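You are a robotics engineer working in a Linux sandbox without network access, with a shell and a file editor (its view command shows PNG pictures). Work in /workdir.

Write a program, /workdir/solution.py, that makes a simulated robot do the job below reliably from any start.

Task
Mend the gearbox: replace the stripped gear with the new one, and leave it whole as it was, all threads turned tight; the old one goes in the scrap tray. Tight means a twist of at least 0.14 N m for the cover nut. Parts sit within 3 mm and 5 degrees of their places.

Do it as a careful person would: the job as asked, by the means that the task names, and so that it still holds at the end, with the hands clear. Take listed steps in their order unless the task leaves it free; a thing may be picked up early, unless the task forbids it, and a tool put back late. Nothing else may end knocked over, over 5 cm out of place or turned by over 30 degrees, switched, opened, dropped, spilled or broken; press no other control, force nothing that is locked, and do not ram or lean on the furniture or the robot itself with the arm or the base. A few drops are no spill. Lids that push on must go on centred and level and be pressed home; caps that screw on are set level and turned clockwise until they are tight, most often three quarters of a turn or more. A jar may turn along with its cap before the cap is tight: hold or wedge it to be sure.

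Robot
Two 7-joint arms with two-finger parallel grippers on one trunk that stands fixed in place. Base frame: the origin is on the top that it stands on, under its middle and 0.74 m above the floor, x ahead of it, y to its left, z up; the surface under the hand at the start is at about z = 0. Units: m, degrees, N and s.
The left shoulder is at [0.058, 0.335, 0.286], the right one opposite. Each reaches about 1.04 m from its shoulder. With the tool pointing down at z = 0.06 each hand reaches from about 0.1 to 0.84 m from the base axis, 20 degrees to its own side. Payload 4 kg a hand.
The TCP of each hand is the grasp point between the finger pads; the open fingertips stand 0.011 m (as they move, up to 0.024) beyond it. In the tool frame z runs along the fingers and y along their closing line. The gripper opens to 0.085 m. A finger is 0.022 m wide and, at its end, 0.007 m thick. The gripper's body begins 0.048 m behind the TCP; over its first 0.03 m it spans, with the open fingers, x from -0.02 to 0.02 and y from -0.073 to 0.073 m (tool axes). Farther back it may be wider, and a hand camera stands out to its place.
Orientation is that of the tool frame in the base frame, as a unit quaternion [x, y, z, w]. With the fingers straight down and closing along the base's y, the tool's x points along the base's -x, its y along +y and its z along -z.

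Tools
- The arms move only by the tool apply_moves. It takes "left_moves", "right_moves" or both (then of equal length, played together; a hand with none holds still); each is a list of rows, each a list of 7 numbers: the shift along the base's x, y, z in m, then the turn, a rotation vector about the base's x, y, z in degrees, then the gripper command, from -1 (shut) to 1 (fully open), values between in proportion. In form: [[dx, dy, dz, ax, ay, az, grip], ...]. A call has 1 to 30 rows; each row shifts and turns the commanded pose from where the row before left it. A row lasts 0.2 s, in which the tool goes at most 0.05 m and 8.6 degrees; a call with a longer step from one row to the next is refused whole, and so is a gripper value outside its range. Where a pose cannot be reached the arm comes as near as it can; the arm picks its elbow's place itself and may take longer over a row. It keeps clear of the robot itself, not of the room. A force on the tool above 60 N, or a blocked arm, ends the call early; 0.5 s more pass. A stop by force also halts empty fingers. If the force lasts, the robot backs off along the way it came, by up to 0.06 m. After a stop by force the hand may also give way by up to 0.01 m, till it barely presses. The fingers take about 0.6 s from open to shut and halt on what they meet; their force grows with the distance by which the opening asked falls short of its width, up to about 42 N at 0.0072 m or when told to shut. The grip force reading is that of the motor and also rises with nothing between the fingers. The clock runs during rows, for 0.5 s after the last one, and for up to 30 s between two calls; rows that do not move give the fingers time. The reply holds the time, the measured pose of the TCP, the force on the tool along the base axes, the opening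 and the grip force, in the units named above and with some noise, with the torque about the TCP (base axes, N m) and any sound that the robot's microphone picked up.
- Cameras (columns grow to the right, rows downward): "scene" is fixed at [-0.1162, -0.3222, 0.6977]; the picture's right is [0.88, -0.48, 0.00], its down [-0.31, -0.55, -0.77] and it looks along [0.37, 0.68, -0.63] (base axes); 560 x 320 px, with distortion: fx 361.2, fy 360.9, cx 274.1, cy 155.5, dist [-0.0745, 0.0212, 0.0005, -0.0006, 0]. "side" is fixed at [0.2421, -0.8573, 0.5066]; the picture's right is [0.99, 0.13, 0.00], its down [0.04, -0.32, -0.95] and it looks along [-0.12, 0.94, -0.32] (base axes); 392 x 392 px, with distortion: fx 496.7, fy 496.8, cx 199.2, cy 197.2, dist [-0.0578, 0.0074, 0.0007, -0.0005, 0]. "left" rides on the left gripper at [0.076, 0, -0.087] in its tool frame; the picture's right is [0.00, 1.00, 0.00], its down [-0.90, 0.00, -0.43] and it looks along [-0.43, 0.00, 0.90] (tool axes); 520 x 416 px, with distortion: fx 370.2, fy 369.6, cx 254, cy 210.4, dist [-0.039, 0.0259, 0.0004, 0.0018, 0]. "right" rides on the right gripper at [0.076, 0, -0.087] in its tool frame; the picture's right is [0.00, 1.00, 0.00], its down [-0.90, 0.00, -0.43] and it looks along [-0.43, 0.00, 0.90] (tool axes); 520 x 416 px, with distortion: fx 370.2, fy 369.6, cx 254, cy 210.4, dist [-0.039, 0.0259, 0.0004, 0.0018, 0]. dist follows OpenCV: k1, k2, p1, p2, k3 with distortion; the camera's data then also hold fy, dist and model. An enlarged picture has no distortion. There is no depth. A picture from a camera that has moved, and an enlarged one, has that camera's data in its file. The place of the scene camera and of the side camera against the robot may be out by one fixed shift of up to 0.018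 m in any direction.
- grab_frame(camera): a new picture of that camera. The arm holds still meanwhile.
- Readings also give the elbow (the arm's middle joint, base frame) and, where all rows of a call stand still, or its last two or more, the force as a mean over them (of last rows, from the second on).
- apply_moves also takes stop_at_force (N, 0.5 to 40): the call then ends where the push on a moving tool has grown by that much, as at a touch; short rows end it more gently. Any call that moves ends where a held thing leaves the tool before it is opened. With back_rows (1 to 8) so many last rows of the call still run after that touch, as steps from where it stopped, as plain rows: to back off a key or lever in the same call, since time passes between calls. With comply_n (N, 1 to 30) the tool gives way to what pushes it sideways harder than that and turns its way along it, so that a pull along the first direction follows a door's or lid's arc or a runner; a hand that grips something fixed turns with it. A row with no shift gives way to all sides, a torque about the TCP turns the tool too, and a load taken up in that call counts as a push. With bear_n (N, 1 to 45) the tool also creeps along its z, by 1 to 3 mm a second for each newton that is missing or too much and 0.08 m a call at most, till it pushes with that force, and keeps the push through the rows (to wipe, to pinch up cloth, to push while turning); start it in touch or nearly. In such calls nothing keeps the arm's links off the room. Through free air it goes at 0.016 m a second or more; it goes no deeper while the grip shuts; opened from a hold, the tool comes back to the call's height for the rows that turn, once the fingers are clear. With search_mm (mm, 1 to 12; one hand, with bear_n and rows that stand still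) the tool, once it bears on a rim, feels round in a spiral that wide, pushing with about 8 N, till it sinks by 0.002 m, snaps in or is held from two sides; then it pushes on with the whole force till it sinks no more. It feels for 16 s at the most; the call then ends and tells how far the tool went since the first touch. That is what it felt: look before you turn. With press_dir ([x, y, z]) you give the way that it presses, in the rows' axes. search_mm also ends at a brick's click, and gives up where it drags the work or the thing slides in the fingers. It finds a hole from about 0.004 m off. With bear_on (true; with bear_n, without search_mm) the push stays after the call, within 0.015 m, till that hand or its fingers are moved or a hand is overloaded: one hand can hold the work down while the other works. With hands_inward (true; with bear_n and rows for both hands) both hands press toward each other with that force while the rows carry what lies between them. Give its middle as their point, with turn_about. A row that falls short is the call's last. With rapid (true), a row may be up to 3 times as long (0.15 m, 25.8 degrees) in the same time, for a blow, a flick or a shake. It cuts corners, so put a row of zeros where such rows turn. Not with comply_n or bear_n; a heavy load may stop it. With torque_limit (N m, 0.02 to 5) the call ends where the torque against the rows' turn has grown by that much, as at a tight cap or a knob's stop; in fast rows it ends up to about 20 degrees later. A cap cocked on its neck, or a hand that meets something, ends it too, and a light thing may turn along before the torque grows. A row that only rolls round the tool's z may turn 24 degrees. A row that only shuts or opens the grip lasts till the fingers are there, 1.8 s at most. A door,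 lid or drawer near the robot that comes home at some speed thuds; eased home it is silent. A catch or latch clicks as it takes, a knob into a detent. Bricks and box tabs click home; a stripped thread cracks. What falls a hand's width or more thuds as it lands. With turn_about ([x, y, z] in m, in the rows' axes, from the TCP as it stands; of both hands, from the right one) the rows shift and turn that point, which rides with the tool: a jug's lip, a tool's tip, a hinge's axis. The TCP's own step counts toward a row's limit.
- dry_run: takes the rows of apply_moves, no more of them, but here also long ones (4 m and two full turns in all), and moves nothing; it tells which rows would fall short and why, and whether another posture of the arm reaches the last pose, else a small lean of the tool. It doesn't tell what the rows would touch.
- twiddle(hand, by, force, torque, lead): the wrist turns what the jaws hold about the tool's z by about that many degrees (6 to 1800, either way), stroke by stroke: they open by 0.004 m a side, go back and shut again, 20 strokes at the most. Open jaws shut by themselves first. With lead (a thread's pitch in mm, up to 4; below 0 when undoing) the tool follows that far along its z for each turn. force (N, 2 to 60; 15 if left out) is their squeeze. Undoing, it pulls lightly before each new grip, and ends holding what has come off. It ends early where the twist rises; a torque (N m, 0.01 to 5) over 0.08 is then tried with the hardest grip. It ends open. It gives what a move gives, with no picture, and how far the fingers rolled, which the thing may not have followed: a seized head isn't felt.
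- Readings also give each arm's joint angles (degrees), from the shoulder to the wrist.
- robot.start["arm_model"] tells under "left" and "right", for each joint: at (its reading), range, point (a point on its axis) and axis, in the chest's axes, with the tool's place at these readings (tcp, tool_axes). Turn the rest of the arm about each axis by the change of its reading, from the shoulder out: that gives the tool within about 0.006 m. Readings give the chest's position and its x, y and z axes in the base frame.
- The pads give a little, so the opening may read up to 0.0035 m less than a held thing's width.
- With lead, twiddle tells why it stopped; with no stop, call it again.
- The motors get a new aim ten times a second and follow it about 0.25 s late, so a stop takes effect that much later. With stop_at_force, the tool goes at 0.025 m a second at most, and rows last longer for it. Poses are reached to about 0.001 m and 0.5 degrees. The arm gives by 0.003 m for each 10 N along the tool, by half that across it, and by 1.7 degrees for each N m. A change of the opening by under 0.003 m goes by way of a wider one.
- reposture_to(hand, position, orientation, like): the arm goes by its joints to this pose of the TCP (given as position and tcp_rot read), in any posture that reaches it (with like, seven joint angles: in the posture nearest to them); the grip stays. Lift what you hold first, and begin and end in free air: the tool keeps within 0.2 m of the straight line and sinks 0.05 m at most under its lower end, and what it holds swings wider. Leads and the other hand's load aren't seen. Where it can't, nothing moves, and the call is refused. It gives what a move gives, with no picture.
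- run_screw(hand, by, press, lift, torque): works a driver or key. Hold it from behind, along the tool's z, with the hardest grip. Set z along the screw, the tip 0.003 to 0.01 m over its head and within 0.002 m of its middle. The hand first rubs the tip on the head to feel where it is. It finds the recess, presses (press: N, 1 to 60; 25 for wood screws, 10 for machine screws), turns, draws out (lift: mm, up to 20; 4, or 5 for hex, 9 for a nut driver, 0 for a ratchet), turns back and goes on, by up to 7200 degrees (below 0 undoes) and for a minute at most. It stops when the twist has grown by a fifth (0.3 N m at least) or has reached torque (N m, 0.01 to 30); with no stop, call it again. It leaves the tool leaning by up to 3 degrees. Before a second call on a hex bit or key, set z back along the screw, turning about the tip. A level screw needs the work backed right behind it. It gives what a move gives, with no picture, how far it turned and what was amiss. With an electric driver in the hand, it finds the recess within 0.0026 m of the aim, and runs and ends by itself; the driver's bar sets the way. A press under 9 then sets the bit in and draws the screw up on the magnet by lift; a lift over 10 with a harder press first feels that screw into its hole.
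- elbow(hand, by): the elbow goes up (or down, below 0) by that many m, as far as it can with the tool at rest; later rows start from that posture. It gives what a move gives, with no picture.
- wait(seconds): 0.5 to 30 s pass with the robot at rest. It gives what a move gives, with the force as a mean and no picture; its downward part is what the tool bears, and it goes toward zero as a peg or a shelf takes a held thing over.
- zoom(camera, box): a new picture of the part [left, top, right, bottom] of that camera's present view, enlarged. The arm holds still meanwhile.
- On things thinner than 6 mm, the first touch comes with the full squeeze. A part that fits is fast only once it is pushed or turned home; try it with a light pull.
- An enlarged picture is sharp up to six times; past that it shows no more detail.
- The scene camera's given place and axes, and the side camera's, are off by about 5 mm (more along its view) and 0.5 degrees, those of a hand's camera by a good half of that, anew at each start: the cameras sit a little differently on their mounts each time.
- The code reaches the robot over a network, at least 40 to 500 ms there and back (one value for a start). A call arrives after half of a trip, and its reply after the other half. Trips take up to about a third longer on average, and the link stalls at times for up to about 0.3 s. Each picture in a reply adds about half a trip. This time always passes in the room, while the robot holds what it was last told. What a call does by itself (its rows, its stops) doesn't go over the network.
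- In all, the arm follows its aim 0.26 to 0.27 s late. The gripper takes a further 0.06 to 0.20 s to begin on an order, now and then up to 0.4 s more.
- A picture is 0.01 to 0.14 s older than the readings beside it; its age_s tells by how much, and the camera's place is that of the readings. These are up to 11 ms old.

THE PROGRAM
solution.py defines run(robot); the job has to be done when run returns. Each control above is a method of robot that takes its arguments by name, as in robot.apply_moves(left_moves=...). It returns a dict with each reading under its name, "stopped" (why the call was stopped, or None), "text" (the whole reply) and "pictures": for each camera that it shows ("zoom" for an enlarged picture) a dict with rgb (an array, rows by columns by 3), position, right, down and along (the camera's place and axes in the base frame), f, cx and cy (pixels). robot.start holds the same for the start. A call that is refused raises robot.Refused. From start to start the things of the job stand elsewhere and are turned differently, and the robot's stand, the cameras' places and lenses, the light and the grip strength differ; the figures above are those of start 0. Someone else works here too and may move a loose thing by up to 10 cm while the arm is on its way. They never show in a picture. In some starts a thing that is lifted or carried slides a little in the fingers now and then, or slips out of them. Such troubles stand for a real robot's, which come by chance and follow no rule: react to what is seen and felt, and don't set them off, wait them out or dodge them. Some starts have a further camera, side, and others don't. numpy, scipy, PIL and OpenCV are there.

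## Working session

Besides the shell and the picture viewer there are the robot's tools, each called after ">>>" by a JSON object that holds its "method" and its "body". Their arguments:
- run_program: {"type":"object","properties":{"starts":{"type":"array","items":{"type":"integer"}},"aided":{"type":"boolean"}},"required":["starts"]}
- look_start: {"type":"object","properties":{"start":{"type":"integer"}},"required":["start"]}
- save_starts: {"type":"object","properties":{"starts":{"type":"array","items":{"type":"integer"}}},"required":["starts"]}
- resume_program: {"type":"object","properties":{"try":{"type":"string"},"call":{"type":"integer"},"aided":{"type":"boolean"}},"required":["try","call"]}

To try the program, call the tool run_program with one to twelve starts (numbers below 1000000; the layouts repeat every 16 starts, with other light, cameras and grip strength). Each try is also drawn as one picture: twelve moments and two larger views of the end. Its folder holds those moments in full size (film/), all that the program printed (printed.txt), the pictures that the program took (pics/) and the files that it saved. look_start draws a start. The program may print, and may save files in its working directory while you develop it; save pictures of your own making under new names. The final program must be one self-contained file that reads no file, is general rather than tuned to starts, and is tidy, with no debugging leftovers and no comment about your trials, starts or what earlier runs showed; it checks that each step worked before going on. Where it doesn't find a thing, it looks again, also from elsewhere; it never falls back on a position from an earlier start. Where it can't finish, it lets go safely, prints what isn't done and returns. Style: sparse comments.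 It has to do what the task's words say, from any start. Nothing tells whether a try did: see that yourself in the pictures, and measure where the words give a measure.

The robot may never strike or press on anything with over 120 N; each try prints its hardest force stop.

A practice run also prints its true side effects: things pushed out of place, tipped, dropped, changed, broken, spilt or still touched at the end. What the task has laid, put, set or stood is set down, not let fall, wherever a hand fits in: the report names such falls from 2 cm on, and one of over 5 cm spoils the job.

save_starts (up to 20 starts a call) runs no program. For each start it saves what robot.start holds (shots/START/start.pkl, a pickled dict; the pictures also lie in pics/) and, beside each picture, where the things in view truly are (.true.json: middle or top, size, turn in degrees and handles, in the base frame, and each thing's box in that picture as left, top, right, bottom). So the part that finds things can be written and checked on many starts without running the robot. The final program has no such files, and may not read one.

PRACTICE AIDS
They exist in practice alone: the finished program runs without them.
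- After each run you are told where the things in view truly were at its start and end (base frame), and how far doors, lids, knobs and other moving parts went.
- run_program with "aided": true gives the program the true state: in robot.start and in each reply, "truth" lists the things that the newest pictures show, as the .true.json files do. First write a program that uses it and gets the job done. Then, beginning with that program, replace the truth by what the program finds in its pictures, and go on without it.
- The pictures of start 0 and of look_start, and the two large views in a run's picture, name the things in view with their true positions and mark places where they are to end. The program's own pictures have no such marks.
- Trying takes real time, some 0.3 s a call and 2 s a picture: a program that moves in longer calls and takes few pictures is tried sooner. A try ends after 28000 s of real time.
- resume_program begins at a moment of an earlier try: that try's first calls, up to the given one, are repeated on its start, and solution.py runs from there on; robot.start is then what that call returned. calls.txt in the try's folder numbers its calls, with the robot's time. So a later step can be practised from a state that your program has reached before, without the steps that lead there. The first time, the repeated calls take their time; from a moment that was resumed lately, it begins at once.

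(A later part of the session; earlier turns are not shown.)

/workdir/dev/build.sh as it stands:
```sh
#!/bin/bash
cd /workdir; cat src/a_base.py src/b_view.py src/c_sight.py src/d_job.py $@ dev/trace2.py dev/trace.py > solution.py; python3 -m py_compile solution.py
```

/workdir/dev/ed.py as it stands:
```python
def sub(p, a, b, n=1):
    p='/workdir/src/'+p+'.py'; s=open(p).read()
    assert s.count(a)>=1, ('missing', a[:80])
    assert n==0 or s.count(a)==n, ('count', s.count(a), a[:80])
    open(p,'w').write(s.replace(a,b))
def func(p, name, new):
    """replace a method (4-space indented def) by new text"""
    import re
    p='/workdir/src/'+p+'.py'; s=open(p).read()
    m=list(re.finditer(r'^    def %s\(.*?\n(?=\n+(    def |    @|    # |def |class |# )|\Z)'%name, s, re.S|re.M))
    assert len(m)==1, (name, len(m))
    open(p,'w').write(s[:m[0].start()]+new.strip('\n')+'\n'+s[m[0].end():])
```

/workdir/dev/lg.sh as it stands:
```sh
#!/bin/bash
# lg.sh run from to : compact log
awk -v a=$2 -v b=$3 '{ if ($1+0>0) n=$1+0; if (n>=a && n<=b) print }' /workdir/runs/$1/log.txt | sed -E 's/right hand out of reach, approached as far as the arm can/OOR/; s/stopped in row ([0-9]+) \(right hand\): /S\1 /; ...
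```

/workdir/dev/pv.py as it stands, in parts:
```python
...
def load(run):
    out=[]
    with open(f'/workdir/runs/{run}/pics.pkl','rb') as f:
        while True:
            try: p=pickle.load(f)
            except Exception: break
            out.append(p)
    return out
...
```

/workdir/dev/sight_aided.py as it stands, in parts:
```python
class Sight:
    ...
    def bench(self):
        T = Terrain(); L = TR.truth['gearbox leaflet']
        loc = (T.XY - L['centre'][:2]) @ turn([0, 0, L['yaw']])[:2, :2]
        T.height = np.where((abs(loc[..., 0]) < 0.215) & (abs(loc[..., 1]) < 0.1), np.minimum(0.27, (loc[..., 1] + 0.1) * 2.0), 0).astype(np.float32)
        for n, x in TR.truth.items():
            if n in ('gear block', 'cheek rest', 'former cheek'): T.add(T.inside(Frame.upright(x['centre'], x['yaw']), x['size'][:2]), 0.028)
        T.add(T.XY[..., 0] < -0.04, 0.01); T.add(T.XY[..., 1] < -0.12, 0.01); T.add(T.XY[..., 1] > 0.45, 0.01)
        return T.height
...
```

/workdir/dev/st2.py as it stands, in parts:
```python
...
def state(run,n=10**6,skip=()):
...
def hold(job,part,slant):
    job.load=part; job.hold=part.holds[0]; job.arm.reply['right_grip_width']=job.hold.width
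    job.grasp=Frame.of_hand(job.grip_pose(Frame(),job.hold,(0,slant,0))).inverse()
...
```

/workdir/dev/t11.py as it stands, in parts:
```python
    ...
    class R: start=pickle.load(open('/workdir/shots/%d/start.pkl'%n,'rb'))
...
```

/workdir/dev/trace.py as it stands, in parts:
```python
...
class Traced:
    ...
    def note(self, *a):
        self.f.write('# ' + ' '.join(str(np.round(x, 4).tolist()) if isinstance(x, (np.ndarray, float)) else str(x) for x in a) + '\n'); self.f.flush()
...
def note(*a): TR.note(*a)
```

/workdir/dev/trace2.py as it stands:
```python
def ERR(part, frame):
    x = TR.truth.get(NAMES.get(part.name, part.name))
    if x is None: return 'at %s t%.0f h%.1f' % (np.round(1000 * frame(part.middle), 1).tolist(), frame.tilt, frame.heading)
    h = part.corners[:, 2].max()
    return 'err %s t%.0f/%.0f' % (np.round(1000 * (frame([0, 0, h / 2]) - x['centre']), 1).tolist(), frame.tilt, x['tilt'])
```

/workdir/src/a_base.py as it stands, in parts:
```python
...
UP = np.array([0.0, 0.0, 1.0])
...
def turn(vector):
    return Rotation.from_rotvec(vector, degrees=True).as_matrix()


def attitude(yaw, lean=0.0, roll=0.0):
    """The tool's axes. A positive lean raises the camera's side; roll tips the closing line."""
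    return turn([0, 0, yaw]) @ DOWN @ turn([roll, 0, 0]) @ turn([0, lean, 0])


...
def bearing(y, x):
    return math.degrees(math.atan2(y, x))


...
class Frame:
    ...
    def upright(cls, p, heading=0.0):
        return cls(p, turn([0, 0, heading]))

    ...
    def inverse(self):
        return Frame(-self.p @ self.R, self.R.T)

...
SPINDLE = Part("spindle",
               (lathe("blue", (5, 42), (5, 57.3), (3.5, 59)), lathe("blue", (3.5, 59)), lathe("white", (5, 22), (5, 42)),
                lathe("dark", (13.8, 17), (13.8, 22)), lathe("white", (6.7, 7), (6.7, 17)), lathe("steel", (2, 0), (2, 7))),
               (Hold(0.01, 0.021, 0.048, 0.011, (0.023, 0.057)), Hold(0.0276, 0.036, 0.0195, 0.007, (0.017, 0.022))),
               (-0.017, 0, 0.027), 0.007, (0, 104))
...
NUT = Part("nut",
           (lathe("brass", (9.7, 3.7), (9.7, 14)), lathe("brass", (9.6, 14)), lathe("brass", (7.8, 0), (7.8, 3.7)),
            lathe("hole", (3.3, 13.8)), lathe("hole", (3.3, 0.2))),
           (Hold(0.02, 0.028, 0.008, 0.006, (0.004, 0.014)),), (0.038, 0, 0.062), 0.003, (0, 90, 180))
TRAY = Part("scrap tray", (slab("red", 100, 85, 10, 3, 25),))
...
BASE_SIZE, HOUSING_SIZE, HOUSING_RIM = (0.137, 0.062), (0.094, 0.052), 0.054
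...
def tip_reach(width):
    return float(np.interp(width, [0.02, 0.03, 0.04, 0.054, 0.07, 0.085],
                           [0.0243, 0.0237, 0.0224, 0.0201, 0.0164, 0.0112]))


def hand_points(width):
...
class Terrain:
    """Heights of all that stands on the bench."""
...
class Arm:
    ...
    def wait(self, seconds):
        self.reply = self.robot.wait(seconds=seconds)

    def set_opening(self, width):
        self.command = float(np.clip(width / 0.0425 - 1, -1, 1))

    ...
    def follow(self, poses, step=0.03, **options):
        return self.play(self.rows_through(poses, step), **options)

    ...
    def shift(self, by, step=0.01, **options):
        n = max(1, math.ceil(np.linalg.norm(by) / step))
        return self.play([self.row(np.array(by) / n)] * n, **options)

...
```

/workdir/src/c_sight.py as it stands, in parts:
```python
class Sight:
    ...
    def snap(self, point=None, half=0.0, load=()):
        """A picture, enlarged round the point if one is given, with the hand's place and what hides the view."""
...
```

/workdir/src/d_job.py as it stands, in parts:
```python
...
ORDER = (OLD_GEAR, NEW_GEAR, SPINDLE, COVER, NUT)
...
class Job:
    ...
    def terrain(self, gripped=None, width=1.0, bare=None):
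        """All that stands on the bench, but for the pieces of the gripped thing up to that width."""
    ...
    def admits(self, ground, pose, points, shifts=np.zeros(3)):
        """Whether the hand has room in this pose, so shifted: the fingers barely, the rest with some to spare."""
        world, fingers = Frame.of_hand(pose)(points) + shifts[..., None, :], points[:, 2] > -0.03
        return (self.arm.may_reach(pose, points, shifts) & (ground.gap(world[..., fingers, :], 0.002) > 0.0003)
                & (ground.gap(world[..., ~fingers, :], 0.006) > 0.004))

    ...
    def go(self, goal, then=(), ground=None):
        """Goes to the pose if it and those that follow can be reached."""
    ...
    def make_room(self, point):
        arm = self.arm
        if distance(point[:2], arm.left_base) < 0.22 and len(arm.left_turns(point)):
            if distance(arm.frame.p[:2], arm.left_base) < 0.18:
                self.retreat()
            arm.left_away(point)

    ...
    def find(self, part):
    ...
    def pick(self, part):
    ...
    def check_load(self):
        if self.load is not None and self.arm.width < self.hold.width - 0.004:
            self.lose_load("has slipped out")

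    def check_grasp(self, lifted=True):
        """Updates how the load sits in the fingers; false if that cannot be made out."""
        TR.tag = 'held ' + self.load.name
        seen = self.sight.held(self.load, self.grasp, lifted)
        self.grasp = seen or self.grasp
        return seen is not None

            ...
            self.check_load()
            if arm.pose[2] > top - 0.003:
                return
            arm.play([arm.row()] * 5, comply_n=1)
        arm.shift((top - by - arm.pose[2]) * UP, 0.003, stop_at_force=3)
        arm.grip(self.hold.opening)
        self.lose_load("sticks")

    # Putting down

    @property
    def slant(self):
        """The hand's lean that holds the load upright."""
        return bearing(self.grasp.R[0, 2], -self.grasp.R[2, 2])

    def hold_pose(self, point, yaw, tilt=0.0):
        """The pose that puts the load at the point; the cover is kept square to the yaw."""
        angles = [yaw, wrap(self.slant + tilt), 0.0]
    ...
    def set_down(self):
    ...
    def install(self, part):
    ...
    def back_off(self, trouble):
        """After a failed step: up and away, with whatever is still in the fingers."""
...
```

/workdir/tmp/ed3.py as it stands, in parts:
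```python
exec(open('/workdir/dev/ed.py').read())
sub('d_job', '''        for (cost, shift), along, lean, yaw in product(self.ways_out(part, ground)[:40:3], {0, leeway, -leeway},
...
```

View /workdir/tmp/a.png

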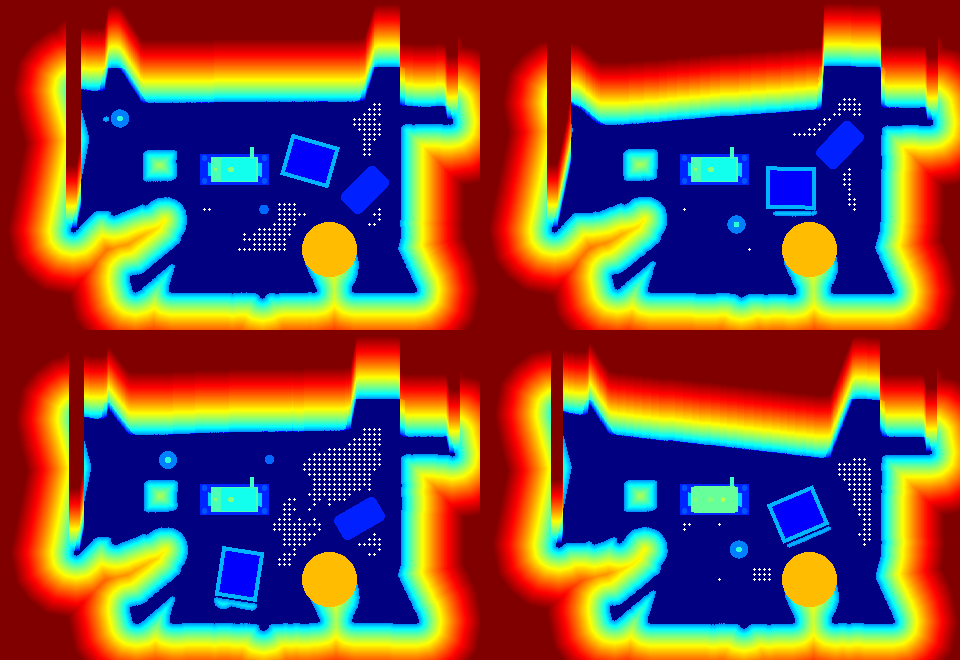

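```bash
cd /workdir && cat dev/mkres.py; cat dev/pv.py; grep -n "pic" runs/061_start128/log.txt | awk -F: '{print $2}' | awk '$1>270 && $1<420' | tr '\n' ';'; python3 dev/pv.py 3 520 '061_start128' "around spindle" | tail -1
```

```text
# builds dev/x3.py: resume states for earlier tries. cases: (run, part, call)
exec(open('/workdir/dev/st.py').read().rsplit("\nif __name__",1)[0])
import base64,zlib,re
def build(run,name,call):
    job,tr=job_for(run); pics=[p for p in load(run)]; s=job.sight
    tr=[p for p in pics if p['n']>call][0]['truth']; part=PARTS[name]
    job.places={TRAY:job.places[TRAY]}; job.done=set(); job.parked=set()
    for q in ORDER:
        x=tr[NAMES.get(q.name,q.name)]; h=q.corners[:,2].max()
        job.register(q,Frame.upright(np.array(x['centre'])-h/2*UP,x['yaw']+180))
        if not job.is_home(q) and q is not OLD_GEAR and q is not part: job.parked.add(q)
    if OLD_GEAR not in job.done: job.done=set()
    job.done.discard(part)
    l=[l for l in open(run+'/log.txt') if l.startswith('# calibrated')][-1]
    m=re.match(r'# calibrated \d+ \S+ (\[.*?\]) (\S+)',l); box=Frame.upright(eval(m[1]),float(m[2]))
    t=float([l for l in open(run+'/calls.txt') if l.startswith('%d '%call)][0].split()[1])
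    st0=pickle.load(open('/workdir/shots/%d/start.pkl'%(int(run.split('start')[1])%16),'rb'))
    print(run,call,t,[p.name for p in job.done],[p.name for p in job.parked])
    return t,dict(part=name,bare=np.packbits(job.bare).tobytes(),box=(box.p.tolist(),box.R.tolist()),places={k.name:(v.p.tolist(),v.R.tolist()) for k,v in job.places.items()},
      done=[p.name for p in job.done],parked=[p.name for p in job.parked],mount=s.mount.tolist(),shift=s.shift.tolist(),bench=s.bench.tolist(),model=st0['arm_model'])
cases=eval(sys.argv[1])
out=dict(build('runs/'+r,n,c) for r,n,c in cases)
open('/workdir/dev/x3.py','w').write('''
import base64, zlib, pickle
STATES = pickle.loads(zlib.decompress(base64.b64decode(%r)))
def run(robot):
    st = STATES[min(STATES, key=lambda t: abs(t - robot.start['time_s']))]; P = {p.name: p for p in ORDER + (TRAY,)}
    robot.start = dict(robot.start, arm_model=st['model'], pictures=robot._r.grab_frame(camera='right')['pictures'])
    job = Job(robot); job.arm.set_opening(job.arm.width)
    job.bare = np.unpackbits(np.frombuffer(st['bare'], np.uint8)).reshape(Terrain.SHAPE) > 0
    job.box = Frame(*st['box']); job.places = {P[k]: Frame(*v) for k, v in st['places'].items()}
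    job.done = {P[k] for k in st['done']}; job.parked = {P[k] for k in st['parked']}; part = P[st['part']]; job.missing = [part]
    job.sight.mount[:] = st['mount']; job.sight.shift = np.array(st['shift']); job.sight.bench = np.array(st['bench'])
    job.hold = part.holds[0]
    step = job.step
    def short():
        if (part in job.done or part in job.parked and job.places[part].tilt < 3) and not job.missing: raise Stuck('RECOVERED')
        step()
    job.step = short
    try: job.work(); print('mended')
    except Stuck as e: print(e)
'''%base64.b64encode(zlib.compress(pickle.dumps(out,2))).decode())
import sys, pickle, glob, cv2, numpy as np
def load(run):
    out=[]
    with open(f'/workdir/runs/{run}/pics.pkl','rb') as f:
        while True:
            try: p=pickle.load(f)
            except Exception: break
            out.append(p)
    return out
def rgb(p): return cv2.imdecode(p['png'],cv2.IMREAD_COLOR)
def sheet(ims, cols, w, path='/workdir/tmp/a.png', labels=None):
    h=int(w*0.8); rows=(len(ims)+cols-1)//cols
    S=np.zeros((rows*h,cols*w,3),np.uint8)
    for i,im in enumerate(ims):
        if im.ndim==2: im=np.dstack([im]*3)
        s=min(w/im.shape[1],h/im.shape[0]); im=cv2.resize(im,None,fx=s,fy=s,interpolation=cv2.INTER_AREA)[:h,:w]
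        im=np.ascontiguousarray(im)
        if labels: cv2.putText(im,str(labels[i]),(3,13),0,0.42,(255,255,0),1)
        S[i//cols*h:i//cols*h+im.shape[0], i%cols*w:i%cols*w+im.shape[1]]=im
    cv2.imwrite(path,S[...,::-1])
if __name__=='__main__':
    cols,w=int(sys.argv[1]),int(sys.argv[2]); ims=[];lab=[]
    for d in sorted(glob.glob('/workdir/runs/'+sys.argv[3])):
        run=d.split('/')[-1]
        for p in load(run):
            if len(sys.argv)==4 or any(a==str(p['n']) or (not a.isdigit() and p['tag'].startswith(a)) for a in sys.argv[4:]):
                ims.append(rgb(p)); lab.append(f"{run[4:].replace('start','s')} {p['n']} {p['tag']}")
    sheet(ims,cols,w,labels=lab); print(len(ims))
271 pic look cover;275 pic look spindle;283 pic held spindle;293 pic around spindle;296 pic inspect spindle;298 pic inspect spindle;300 pic inspect spindle;303 pic inspect spindle;307 pic inspect spindle;310 pic inspect spindle;316 pic look spindle;323 pic held spindle;329 pic held spindle;336 pic look spindle;340 pic around spindle;343 pic inspect spindle;345 pic inspect spindle;347 pic inspect spindle;350 pic inspect spindle;355 pic inspect spindle;359 pic inspect spindle;365 pic look spindle;372 pic held spindle;380 pic held spindle;387 pic look spindle;392 pic around spindle;396 pic inspect spindle;398 pic inspect spindle;400 pic inspect spindle;403 pic inspect spindle;407 pic inspect spindle;410 pic inspect spindle;415 pic look spindle;11
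```

```bash
cd /workdir && python3 dev/pv.py 3 520 '061_start128' 340 392 323 372 329 380; cat dev/view.py | head -30; ls start0/pics
```

```text
6


def ramp(value, low, high):
    return np.clip((value - low) / (high - low), 0, 1)


def nudged(frame, step, axes):
    """The frame shifted (m) along the given axes and turned (radians) about them."""
    return Frame(frame.p + axes @ step[:3], Rotation.from_rotvec(axes @ step[3:]).as_matrix() @ frame.R)


def log_colours(rgb, blur):
    return np.log(cv2.GaussianBlur(rgb.astype(np.float32), (0, 0), blur) + 6)


def bench_colour(pictures):
    pixels = np.vstack([log_colours(picture["rgb"], 2)[::4, ::4].reshape(-1, 3) for picture in pictures])
    pixels = pixels[pixels[:, 1] > 3.6]
    green = 2 * pixels[:, 1] - pixels[:, 0] - pixels[:, 2]
    pixels = pixels[green > np.percentile(green, 70)]
    return np.median(pixels - pixels[:, 1:2], 0) + np.median(pixels[:, 1])


class View:
    """One picture of the hand's camera, with its colours referred to the bench's."""

    def __init__(self, picture, hand, width, bench, mount, shift):
        rgb, self.f = picture["rgb"], picture["f"]
        self.centre = np.array([picture["cx"], picture["cy"]])
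        if picture.get("dist") is not None:
000_left.json
000_left.png
000_right.json
000_right.png
000_scene.json
000_scene.png
000_side.json
000_side.png
```

View /workdir/tmp/a.png

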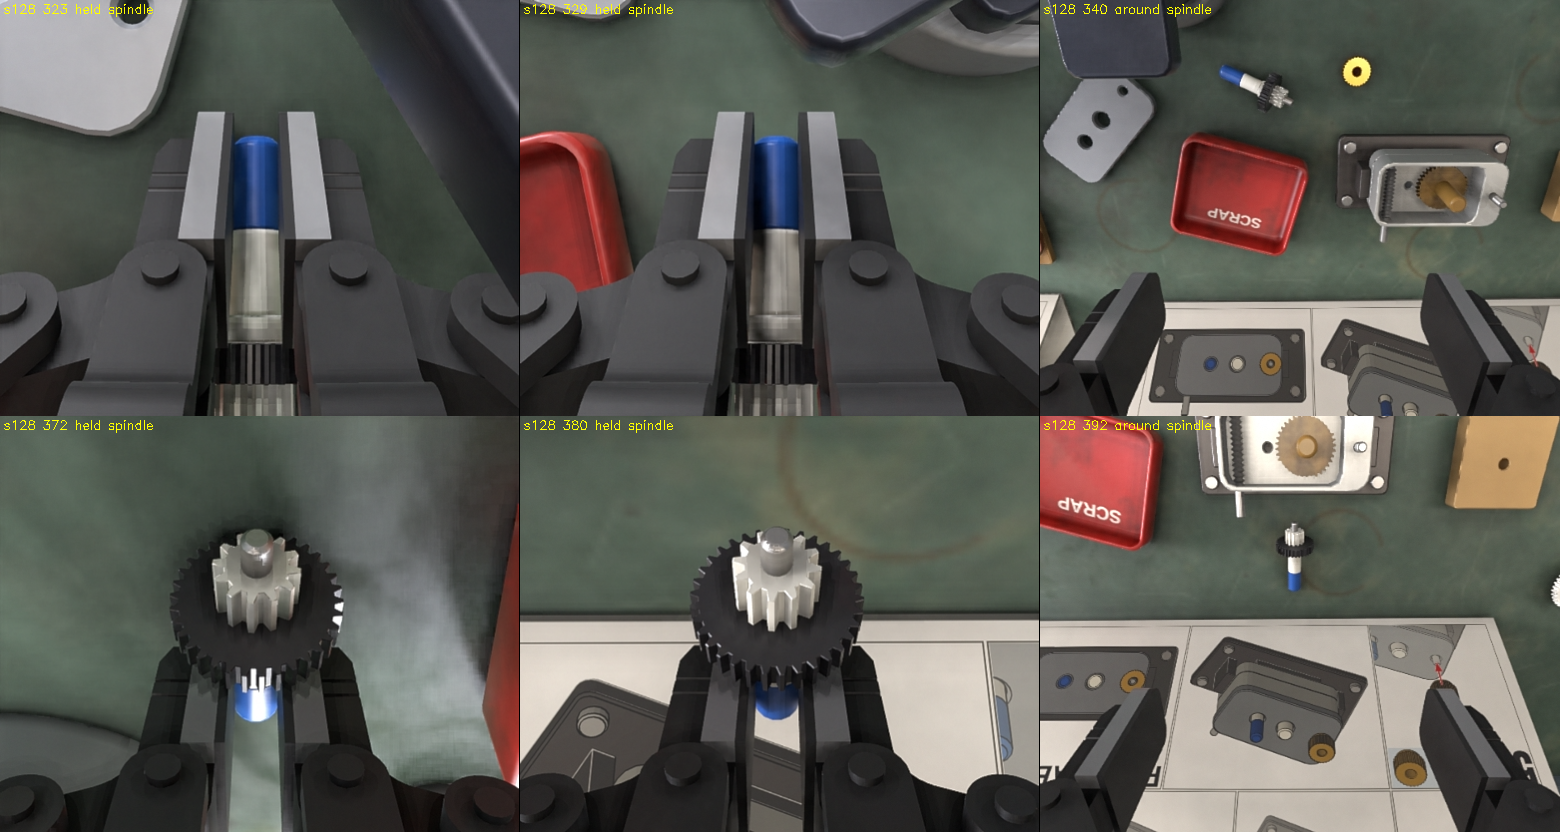

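```bash
cd /workdir && cat > dev/res2.py <<'EOF'
# res2.py "[(run, trace call, [done], [parked], [missing]), ...]" -> dev/x3.py for dev runs; prints the calls to resume from
exec(open('/workdir/dev/st2.py').read())
import base64,zlib,re
PARTS={p.name:p for p in ORDER+(TRAY,)}; out={}
for run,n,done,parked,missing in eval(sys.argv[1]):
    job=state(run,n+6,skip=[PARTS[m] for m in missing]); s=job.sight; log=open('runs/%s/log.txt'%run).read().split('\n')
    m=re.match(r'# calibrated \d+ \S+ (\[.*?\]) (\S+)',[l for l in log if l.startswith('# calibrated')][-1]); box=Frame.upright(eval(m[1]),float(m[2]))
    tr=[p for p in load('runs/'+run) if p['n']>n][0]['truth']
    for k in missing: job.places[PARTS[k]]=Frame(np.array(tr[k]['centre'])*[1,1,0])
    t=[float(l.split()[2][1:]) for l in log if re.match(r'\d+ (app|wai)',l) and int(l.split()[0])<=n][-1]
    call=[l for l in open('runs/%s/calls.txt'%run) if re.match(r'\d+ ',l) and abs(float(l.split()[1])-t)<0.35][0]
    print(run,call[:50].strip())
    st0=pickle.load(open('/workdir/shots/%d/start.pkl'%(int(run.split('start')[1])%16),'rb'))
    out[t]=dict(bare=np.packbits(job.bare).tobytes(),box=(box.p.tolist(),box.R.tolist()),places={k.name:(v.p.tolist(),v.R.tolist()) for k,v in job.places.items()},
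      done=done,parked=parked,missing=missing,mount=s.mount.tolist(),shift=s.shift.tolist(),bench=s.bench.tolist(),model=st0['arm_model'])
open('/workdir/dev/x3.py','w').write('''
import base64, zlib, pickle
STATES = pickle.loads(zlib.decompress(base64.b64decode(%r)))
_Job = Job
def Job(robot):
    st = STATES[min(STATES, key=lambda t: abs(t - robot.start['time_s']))]; P = {p.name: p for p in ORDER + (TRAY,)}
    robot.start = dict(robot._r.wait(seconds=0.5), arm_model=st['model'], pictures=robot._r.grab_frame(camera='right')['pictures']); robot.last = robot.start
    job = _Job(robot); job.arm.set_opening(job.arm.width)
    job.bare = np.unpackbits(np.frombuffer(st['bare'], np.uint8)).reshape(Terrain.SHAPE) > 0
    job.box = Frame(*st['box']); job.places = {P[k]: Frame(*v) for k, v in st['places'].items()}
    job.done = {P[k] for k in st['done']}; job.parked = {P[k] for k in st['parked']}; job.missing = [P[k] for k in st['missing']]
    job.sight.mount[:] = st['mount']; job.sight.shift = np.array(st['shift']); job.sight.bench = np.array(st['bench'])
    job.hold = SPINDLE.holds[0]
    return job
'''%base64.b64encode(zlib.compress(pickle.dumps(out,2))).decode())
EOF
cat > tmp/ed4.py <<'EOF'
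exec(open('/workdir/dev/ed.py').read())
sub('d_job', '''    # Putting down
''', '''    def pivot_path(self, wall, outward, tilt):
        """Poses of the hand, with the grasps that go with them, as the load comes upright against a wall."""
        part, slant, path = self.load, self.slant, []
        pad = self.grasp.inverse()((tip_reach(self.hold.width) - 0.008) * UP) * UP
        yaw = (bearing(outward[1], outward[0]) + 180 * (slant > 0) + 290) % 360 - 290
        first = np.clip(slant - np.clip(slant, -tilt, tilt), -38, 45)
        for share in np.linspace(0, 1, 15):
            grasp = self.grasp * Frame(pad, turn([0, slant * share, 0])) * Frame(-pad)
            thing = Frame(R=attitude(yaw, first * (1 - share))) * grasp
            place = wall - outward * (thing(part.corners) @ outward).min() - thing.p * UP
            path.append((np.r_[place, yaw, first * (1 - share), 0], grasp))
        return path

    def pivot(self):
        """Turns the load upright between the pads, by easing its foot against the side of the housing."""
        note('== pivot', self.slant)
        arm, ground, hand = self.arm, self.terrain(), hand_points(self.hold.width)
        self.make_room(self.box(NUT.seat))
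        for side, along, tilt in product((1, -1), (0.0, -0.02, 0.02), (65, 75)):
            outward = side * self.box.R[:, 1]
            poses, grasps = zip(*self.pivot_path(self.box([along, side * HOUSING_SIZE[1] / 2, 0.034]), outward, tilt))
            start = poses[0] + np.r_[0.012 * outward, 0, 0, 0]
            if all(self.admits(ground, pose, hand) for pose in poses) and self.go(start, poses[::7], ground):
                arm.shift(-0.018 * outward, 0.003, stop_at_force=1.5)
                note('touch', 1000 * (arm.pose - poses[0])[:3])
                for pose in poses[1:]:
                    arm.follow([pose], 0.005, stop_at_force=12); TR.tag = 'pivot'; self.sight.snap()
                self.grasp = grasps[-1]
                arm.shift(0.012 * outward, 0.004)
                self.check_load()
                self.check_grasp()
                return True
        return False

    # Putting down
''')
EOF
python3 tmp/ed4.py
cat > dev/y2.py <<'EOF'

def work(self):
    arm = self.arm
    TR.tag = 'wall'
    for yaw, lean in ((0, -30), (-20, 0)):
        if self.go(np.r_[self.box([0, 0.03, 0.03]) - attitude(yaw + 0, lean) @ [0.02, 0, 0.1], yaw, lean, 0]): self.sight.snap(self.box([0, 0.026, 0.03]), 0.06)
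    self.find(SPINDLE)
    self.pick(SPINDLE); print(self.slant)
    print(self.pivot(), self.slant, ERR(SPINDLE, arm.frame * self.grasp), TR.truth['spindle'])
    self.install(SPINDLE)
Job.work = work
EOF
python3 dev/res2.py "[('061_start128',290,['stripped gear','new gear'],['nut','cover'],['spindle'])]" | grep -v '^#'; dev/build.sh dev/y2.py dev/x3.py; cat dev/trace2.py
```

```text
061_start128 290 459.9 s apply_moves


def ERR(part, frame):
    x = TR.truth.get(NAMES.get(part.name, part.name))
    if x is None: return 'at %s t%.0f h%.1f' % (np.round(1000 * frame(part.middle), 1).tolist(), frame.tilt, frame.heading)
    h = part.corners[:, 2].max()
    return 'err %s t%.0f/%.0f' % (np.round(1000 * (frame([0, 0, h / 2]) - x['centre']), 1).tolist(), frame.tilt, x['tilt'])
```

>>> {"method": "resume_program", "body": {"try": "061_start128", "call": 290, "aided": true}}

```text
start 128: the program ran to its end; ended at 531 s after 44 calls; force stops 0; side effects: none; picture: runs/062_start128/film.png
truly, at the start (base frame, m): new gear middle [0.262, 0.419, 0.024], turned -95.0 degrees; clutch spindle middle [0.16, 0.173, 0.057], turned -90.0 degrees; gear cover middle [0.16, 0.19, 0.058], turned -90.0 degrees; cover nut middle [0.16, 0.228, 0.069], turned -90.0 degrees; scrap tray top [0.177, 0.039, 0.004], turned -106.0 degrees; gearbox leaflet middle [0.391, 0.153, 0.133], turned -90.0 degrees; scrap tray middle [0.177, 0.039, 0.013], turned -106.0 degrees; former cheek middle [0.213, -0.192, 0.02], turned -88.0 degrees
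truly, at the end (base frame, m): new gear middle [0.262, 0.419, 0.024], turned -95.0 degrees; clutch spindle middle [0.093, 0.038, 0.012], turned -9.0 degrees; gear cover middle [0.119, -0.071, 0.004], turned -45.0 degrees; cover nut middle [0.08, 0.131, 0.007], turned 22.0 degrees; stripped gear middle [0.16, 0.197, 0.046], turned -90.0 degrees; scrap tray top [0.177, 0.039, 0.004], turned -106.0 degrees; scrap tray middle [0.177, 0.039, 0.013], turned -106.0 degrees; gearbox leaflet middle [0.391, 0.153, 0.133], turned -90.0 degrees; cheek rest middle [0.125, -0.192, 0.009], turned -90.0 degrees; former cheek middle [0.213, -0.192, 0.02], turned -88.0 degrees; gear block middle [0.17, 0.335, 0.009], turned -90.0 degrees
Not finished: the spindle had to be drawn into the open. Not in place: spindle, cover, nut.
sim 531 s, real 68 s, 42 calls
```

```bash
cd /workdir && dev/lg.sh 062_start128 0 44 | cut -c1-200 | grep -v "^[0-9]* dry ok"; python3 dev/pv.py 3 520 '062_start128' wall "around"
```

```text
1 dry no 23: (row 18: the other arm; short by 0.009 m and 12.0 degrees
3 app19 t466.4 [154.4 65.9 146.3] y-100.7 l-17.6 F[-0.2, -0.2, -0.7] M[-0.02, -0.02, 0.03] w84.6 g0  E[15, -10, 62] new g[262, 419, 24] y-95 t0 spind[99, 16, 12] y-2 t104 cover[119, -71, 4] 
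4 app14 t469.9 [168.5 135.9 137.3] y0.0 l-29.8 F[0.3, 0.5, -0.2] M[0.01, 0.02, 0.0] w84.6 g0  E[10, -8, 62] 
5 app4 t471.4 [98.5 188.6 125.7] y0.0 l-29.8 F[-0.2, -0.2, -0.4] M[-0.03, -0.05, 0.01] w84.6 g0  E[7, -3, 58] forme[213, -192, 20] y-88 t0 
6 pic wall
8 app6 t474.2 [148.3 184.1 129.6] y-20.0 l0.1 F[-0.4, -0.1, -0.2] M[0.05, -0.01, 0.01] w84.6 g0  E[20, -8, 60] forme[37, -192, 20] y-92 t0 strip[160, 197, 46] y-90 t0 
9 pic wall
# == find spindle
10 app1 t475.6 [149.1 183.7 129.9] y-20.0 l-0.1 F[-0.4, 0.6, 0.1] M[0.04, 0.01, 0.03] w84.6 g0  E[20, -9, 60] 
12 app8 t478.3 [129.4 15.0 210.0] y0.0 l-0.1 F[-0.2, 0.0, -0.3] M[0.0, -0.01, 0.02] w84.6 g0  E[16, -25, 69] 
13 pic around spindle
# lying 0.57 err [-0.5, 0.5, -0.4] t104/104
15 app5 t481.4 [128.6 18.1 111.7] y-0.1 l0.1 F[-0.9, 0.3, 0.4] M[0.0, -0.02, -0.03] w84.6 g0  E[20, -18, 66] 
16 pic inspect spindle
17 wai t482.8 [128.6 18.1 112.2] y-0.1 l0.1 F[-0.5, 0.8, -0.2] M[0.0, 0.02, -0.02] w84.6 g0 seco=0.5 E[20, -18, 66] forme[213, -192, 20] y-88 t0 
18 pic inspect spindle
19 wai t485.3 [128.5 18.1 112.1] y-0.1 l0.1 F[-0.7, 0.1, -0.5] M[-0.01, -0.04, 0.0] w84.6 g0 seco=1.5 E[20, -18, 66] 
20 pic inspect spindle
# watch 0.00 None
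22 app2 t487.1 [128.3 15.8 111.1] y-0.1 l0.1 F[0.1, 0.5, -0.8] M[0.0, 0.01, -0.03] w84.6 g0  E[20, -18, 66] 
23 pic inspect spindle
25 app11 t490.5 [127.2 15.7 111.4] y-78.2 l-0.0 F[0.1, 0.7, 0.4] M[0.0, 0.0, 0.02] w84.6 g0  E[14, -18, 67] 
26 app14 t494.0 [97.0 15.4 110.9] y-179.7 l0.0 F[0.6, -0.5, 0.4] M[0.03, 0.02, 0.01] w84.6 g0  E[6, -17, 68] 
27 app1 t494.9 [67.7 15.4 112.4] y-179.7 l0.0 F[-0.2, -0.6, -0.3] M[0.02, -0.03, 0.01] w84.6 g0  E[5, -17, 67] 
28 pic inspect spindle
30 app18 t499.7 [119.9 -5.0 110.1] y-60.9 l-0.1 F[-0.9, -0.6, 0.1] M[-0.02, -0.03, 0.03] w84.6 g0  E[14, -19, 67] coil [384, -360, 133] y-90 t0 
31 app2 t500.8 [119.3 -4.6 110.6] y-45.0 l-0.1 F[0.8, 0.4, 0.4] M[0.0, 0.0, 0.01] w84.6 g0  E[15, -19, 67] 
32 pic inspect spindle
# inspect spindle 0.66 err [-0.3, 0.7, -0.4] t104/104 
# == pick spindle
33 app1 t508.9 [119.5 -4.5 110.5] y-45.1 l0.0 F[-1.1, 0.1, 0.2] M[0.0, 0.0, 0.03] w0.2 g32  E[15, -19, 67] 
35 app13 t512.4 [110.7 6.9 99.1] y-139.5 l-8.7 F[-0.7, -0.4, 0.5] M[0.0, -0.02, 0.0] w0.2 g32  E[12, -15, 66] 
36 app10 t515.1 [104.7 15.6 82.5] y-209.8 l-15.1 F[-0.9, 0.6, 0.0] M[-0.02, -0.01, 0.0] w0.2 g32  E[12, -15, 66] 
37 app1 t516.0 [104.1 12.8 77.7] y-210.3 l-15.0 F[0.0, 0.5, 0.1] M[0.01, -0.01, 0.0] w0.2 g32 stop=4 E[13, -15, 66] 
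38 app11 t519.0 [104.0 13.8 49.6] y-210.3 l-15.0 F[0.4, 0.2, 0.2] M[0.03, -0.02, 0.0] w0.2 g32 stop=2 E[15, -13, 64] spind[97, 17, 11] y-9 t103 S11 force
39 app29 t525.5 [104.1 63.4 47.1] y-210.3 l-15.0 F[0.1, -1.5, 2.0] M[-0.05, -0.01, 0.03] w0.2 g30 bear=4,comp=8,pres=[0, 0, -1] E[13, -10, 63] spind[99, 57, 19] y-39 t54 
40 app3 t526.8 [104.0 63.7 75.1] y-210.3 l-15.1 F[-0.4, 0.1, -0.2] M[0.0, 0.02, 0.03] w0.2 g32  E[12, -12, 65] spind[93, 38, 12] y-9 t104 
# Traceback (most recent call last):
  File "solution.py", line 1956, in run
    job.work()
    ~~~~~~~~^^
  File "solution.py", line 1969, in work
    self.pick(SPINDLE); print(self.slant)
    ~~~~~~~~~^^^^^^^^^
  File "solution.py", line 1415, in pick
    hover, pose = self.approach(part)
                  ~~~~~~~~~~~~~^^^^^^
  File "solution.py", line 1345, in approach
    raise Trouble(f"the {part.name} had to be drawn into the open")
<run_path>.Trouble: the spindle had to be drawn into the open

41 app8 t529.1 [103.8 63.6 220.0] y-210.3 l-15.1 F[-0.7, 0.0, 0.2] M[-0.01, 0.02, -0.04] w0.2 g32  E[8, -22, 69] 
42 app1 t530.9 [104.1 63.7 219.7] y-210.3 l-15.0 F[0.6, 0.5, 0.2] M[-0.03, 0.02, -0.03] w85.6 g0  E[8, -22, 69] 
3
```

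View /workdir/tmp/a.png

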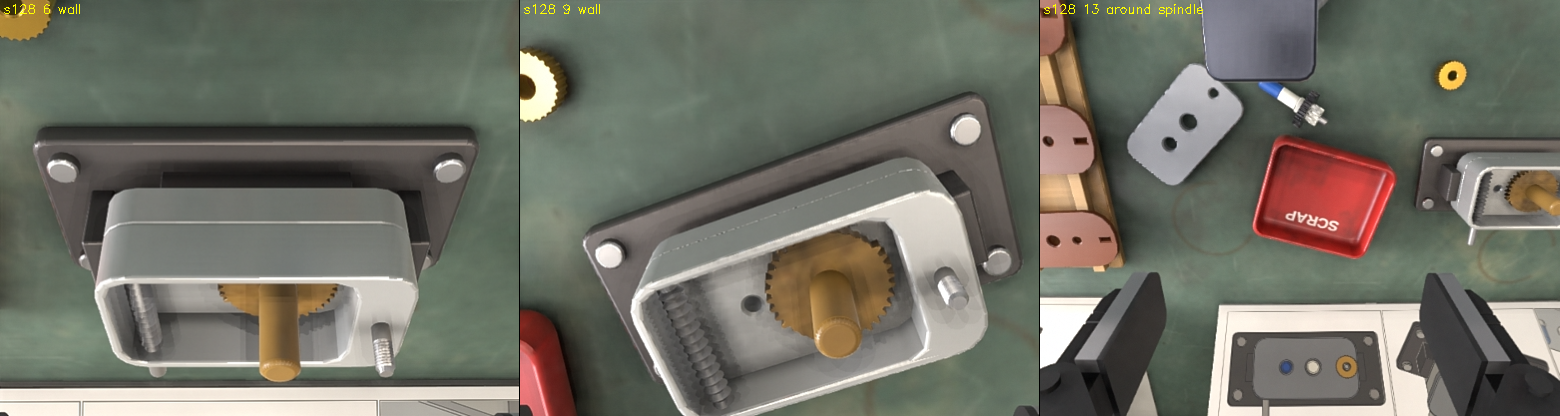

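```bash
cd /workdir && cat > dev/y2.py <<'EOF'

def work(self):
    arm = self.arm
    for _ in range(8):
        try:
            if self.missing: self.find(self.missing[0]); continue
            self.pick(SPINDLE); print(self.slant, self.hold.width)
            if self.hold.width > 0.02: self.set_down(); continue
            print(self.pivot(), self.slant, ERR(SPINDLE, arm.frame * self.grasp), TR.truth['spindle'])
            return self.install(SPINDLE)
        except Trouble as trouble:
            print(trouble); self.back_off(trouble)
Job.work = work
EOF
dev/build.sh dev/y2.py dev/x3.py
```

```text
(no output)
```

>>> {"method": "resume_program", "body": {"try": "061_start128", "call": 290, "aided": true}}

```text
start 128: the program ran to its end; ended at 522 s after 50 calls; force stops 0; side effects: none; picture: runs/063_start128/film.png
truly, at the start (base frame, m): new gear middle [0.262, 0.419, 0.024], turned -95.0 degrees; clutch spindle middle [0.16, 0.173, 0.057], turned -90.0 degrees; gear cover middle [0.16, 0.19, 0.058], turned -90.0 degrees; cover nut middle [0.16, 0.228, 0.069], turned -90.0 degrees; scrap tray top [0.177, 0.039, 0.004], turned -106.0 degrees; gearbox leaflet middle [0.391, 0.153, 0.133], turned -90.0 degrees; scrap tray middle [0.177, 0.039, 0.013], turned -106.0 degrees; former cheek middle [0.213, -0.192, 0.02], turned -88.0 degrees
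truly, at the end (base frame, m): new gear middle [0.262, 0.419, 0.024], turned -95.0 degrees; clutch spindle middle [0.09, 0.058, 0.011], turned -14.0 degrees; gear cover middle [0.119, -0.071, 0.004], turned -45.0 degrees; cover nut middle [0.08, 0.131, 0.007], turned 22.0 degrees; stripped gear middle [0.16, 0.197, 0.046], turned -90.0 degrees; scrap tray top [0.177, 0.039, 0.004], turned -106.0 degrees; scrap tray middle [0.177, 0.039, 0.013], turned -106.0 degrees; former cheek middle [0.125, -0.192, 0.02], turned -90.0 degrees; former cheek middle [0.037, -0.192, 0.02], turned -92.0 degrees; cheek rest middle [0.125, -0.192, 0.009], turned -90.0 degrees; former cheek middle [0.213, -0.192, 0.02], turned -88.0 degrees; gearbox leaflet middle [0.391, 0.153, 0.133], turned -90.0 degrees; gear block middle [0.17, 0.335, 0.009], turned -90.0 degrees
138.7364447521783 0.01
False 138.7364447521783 err [-0.2, 1.0, -0.2] t104/104 {'name': 'clutch spindle', 'centre': [0.099, 0.016, 0.021], 'size': [0.027, 0.027, 0.059], 'yaw': -2.0, 'tilt': 104, 'foot_top_z': [-0.004, 0.045]}
The gearbox is mended.
sim 522 s, real 52 s, 48 calls
```

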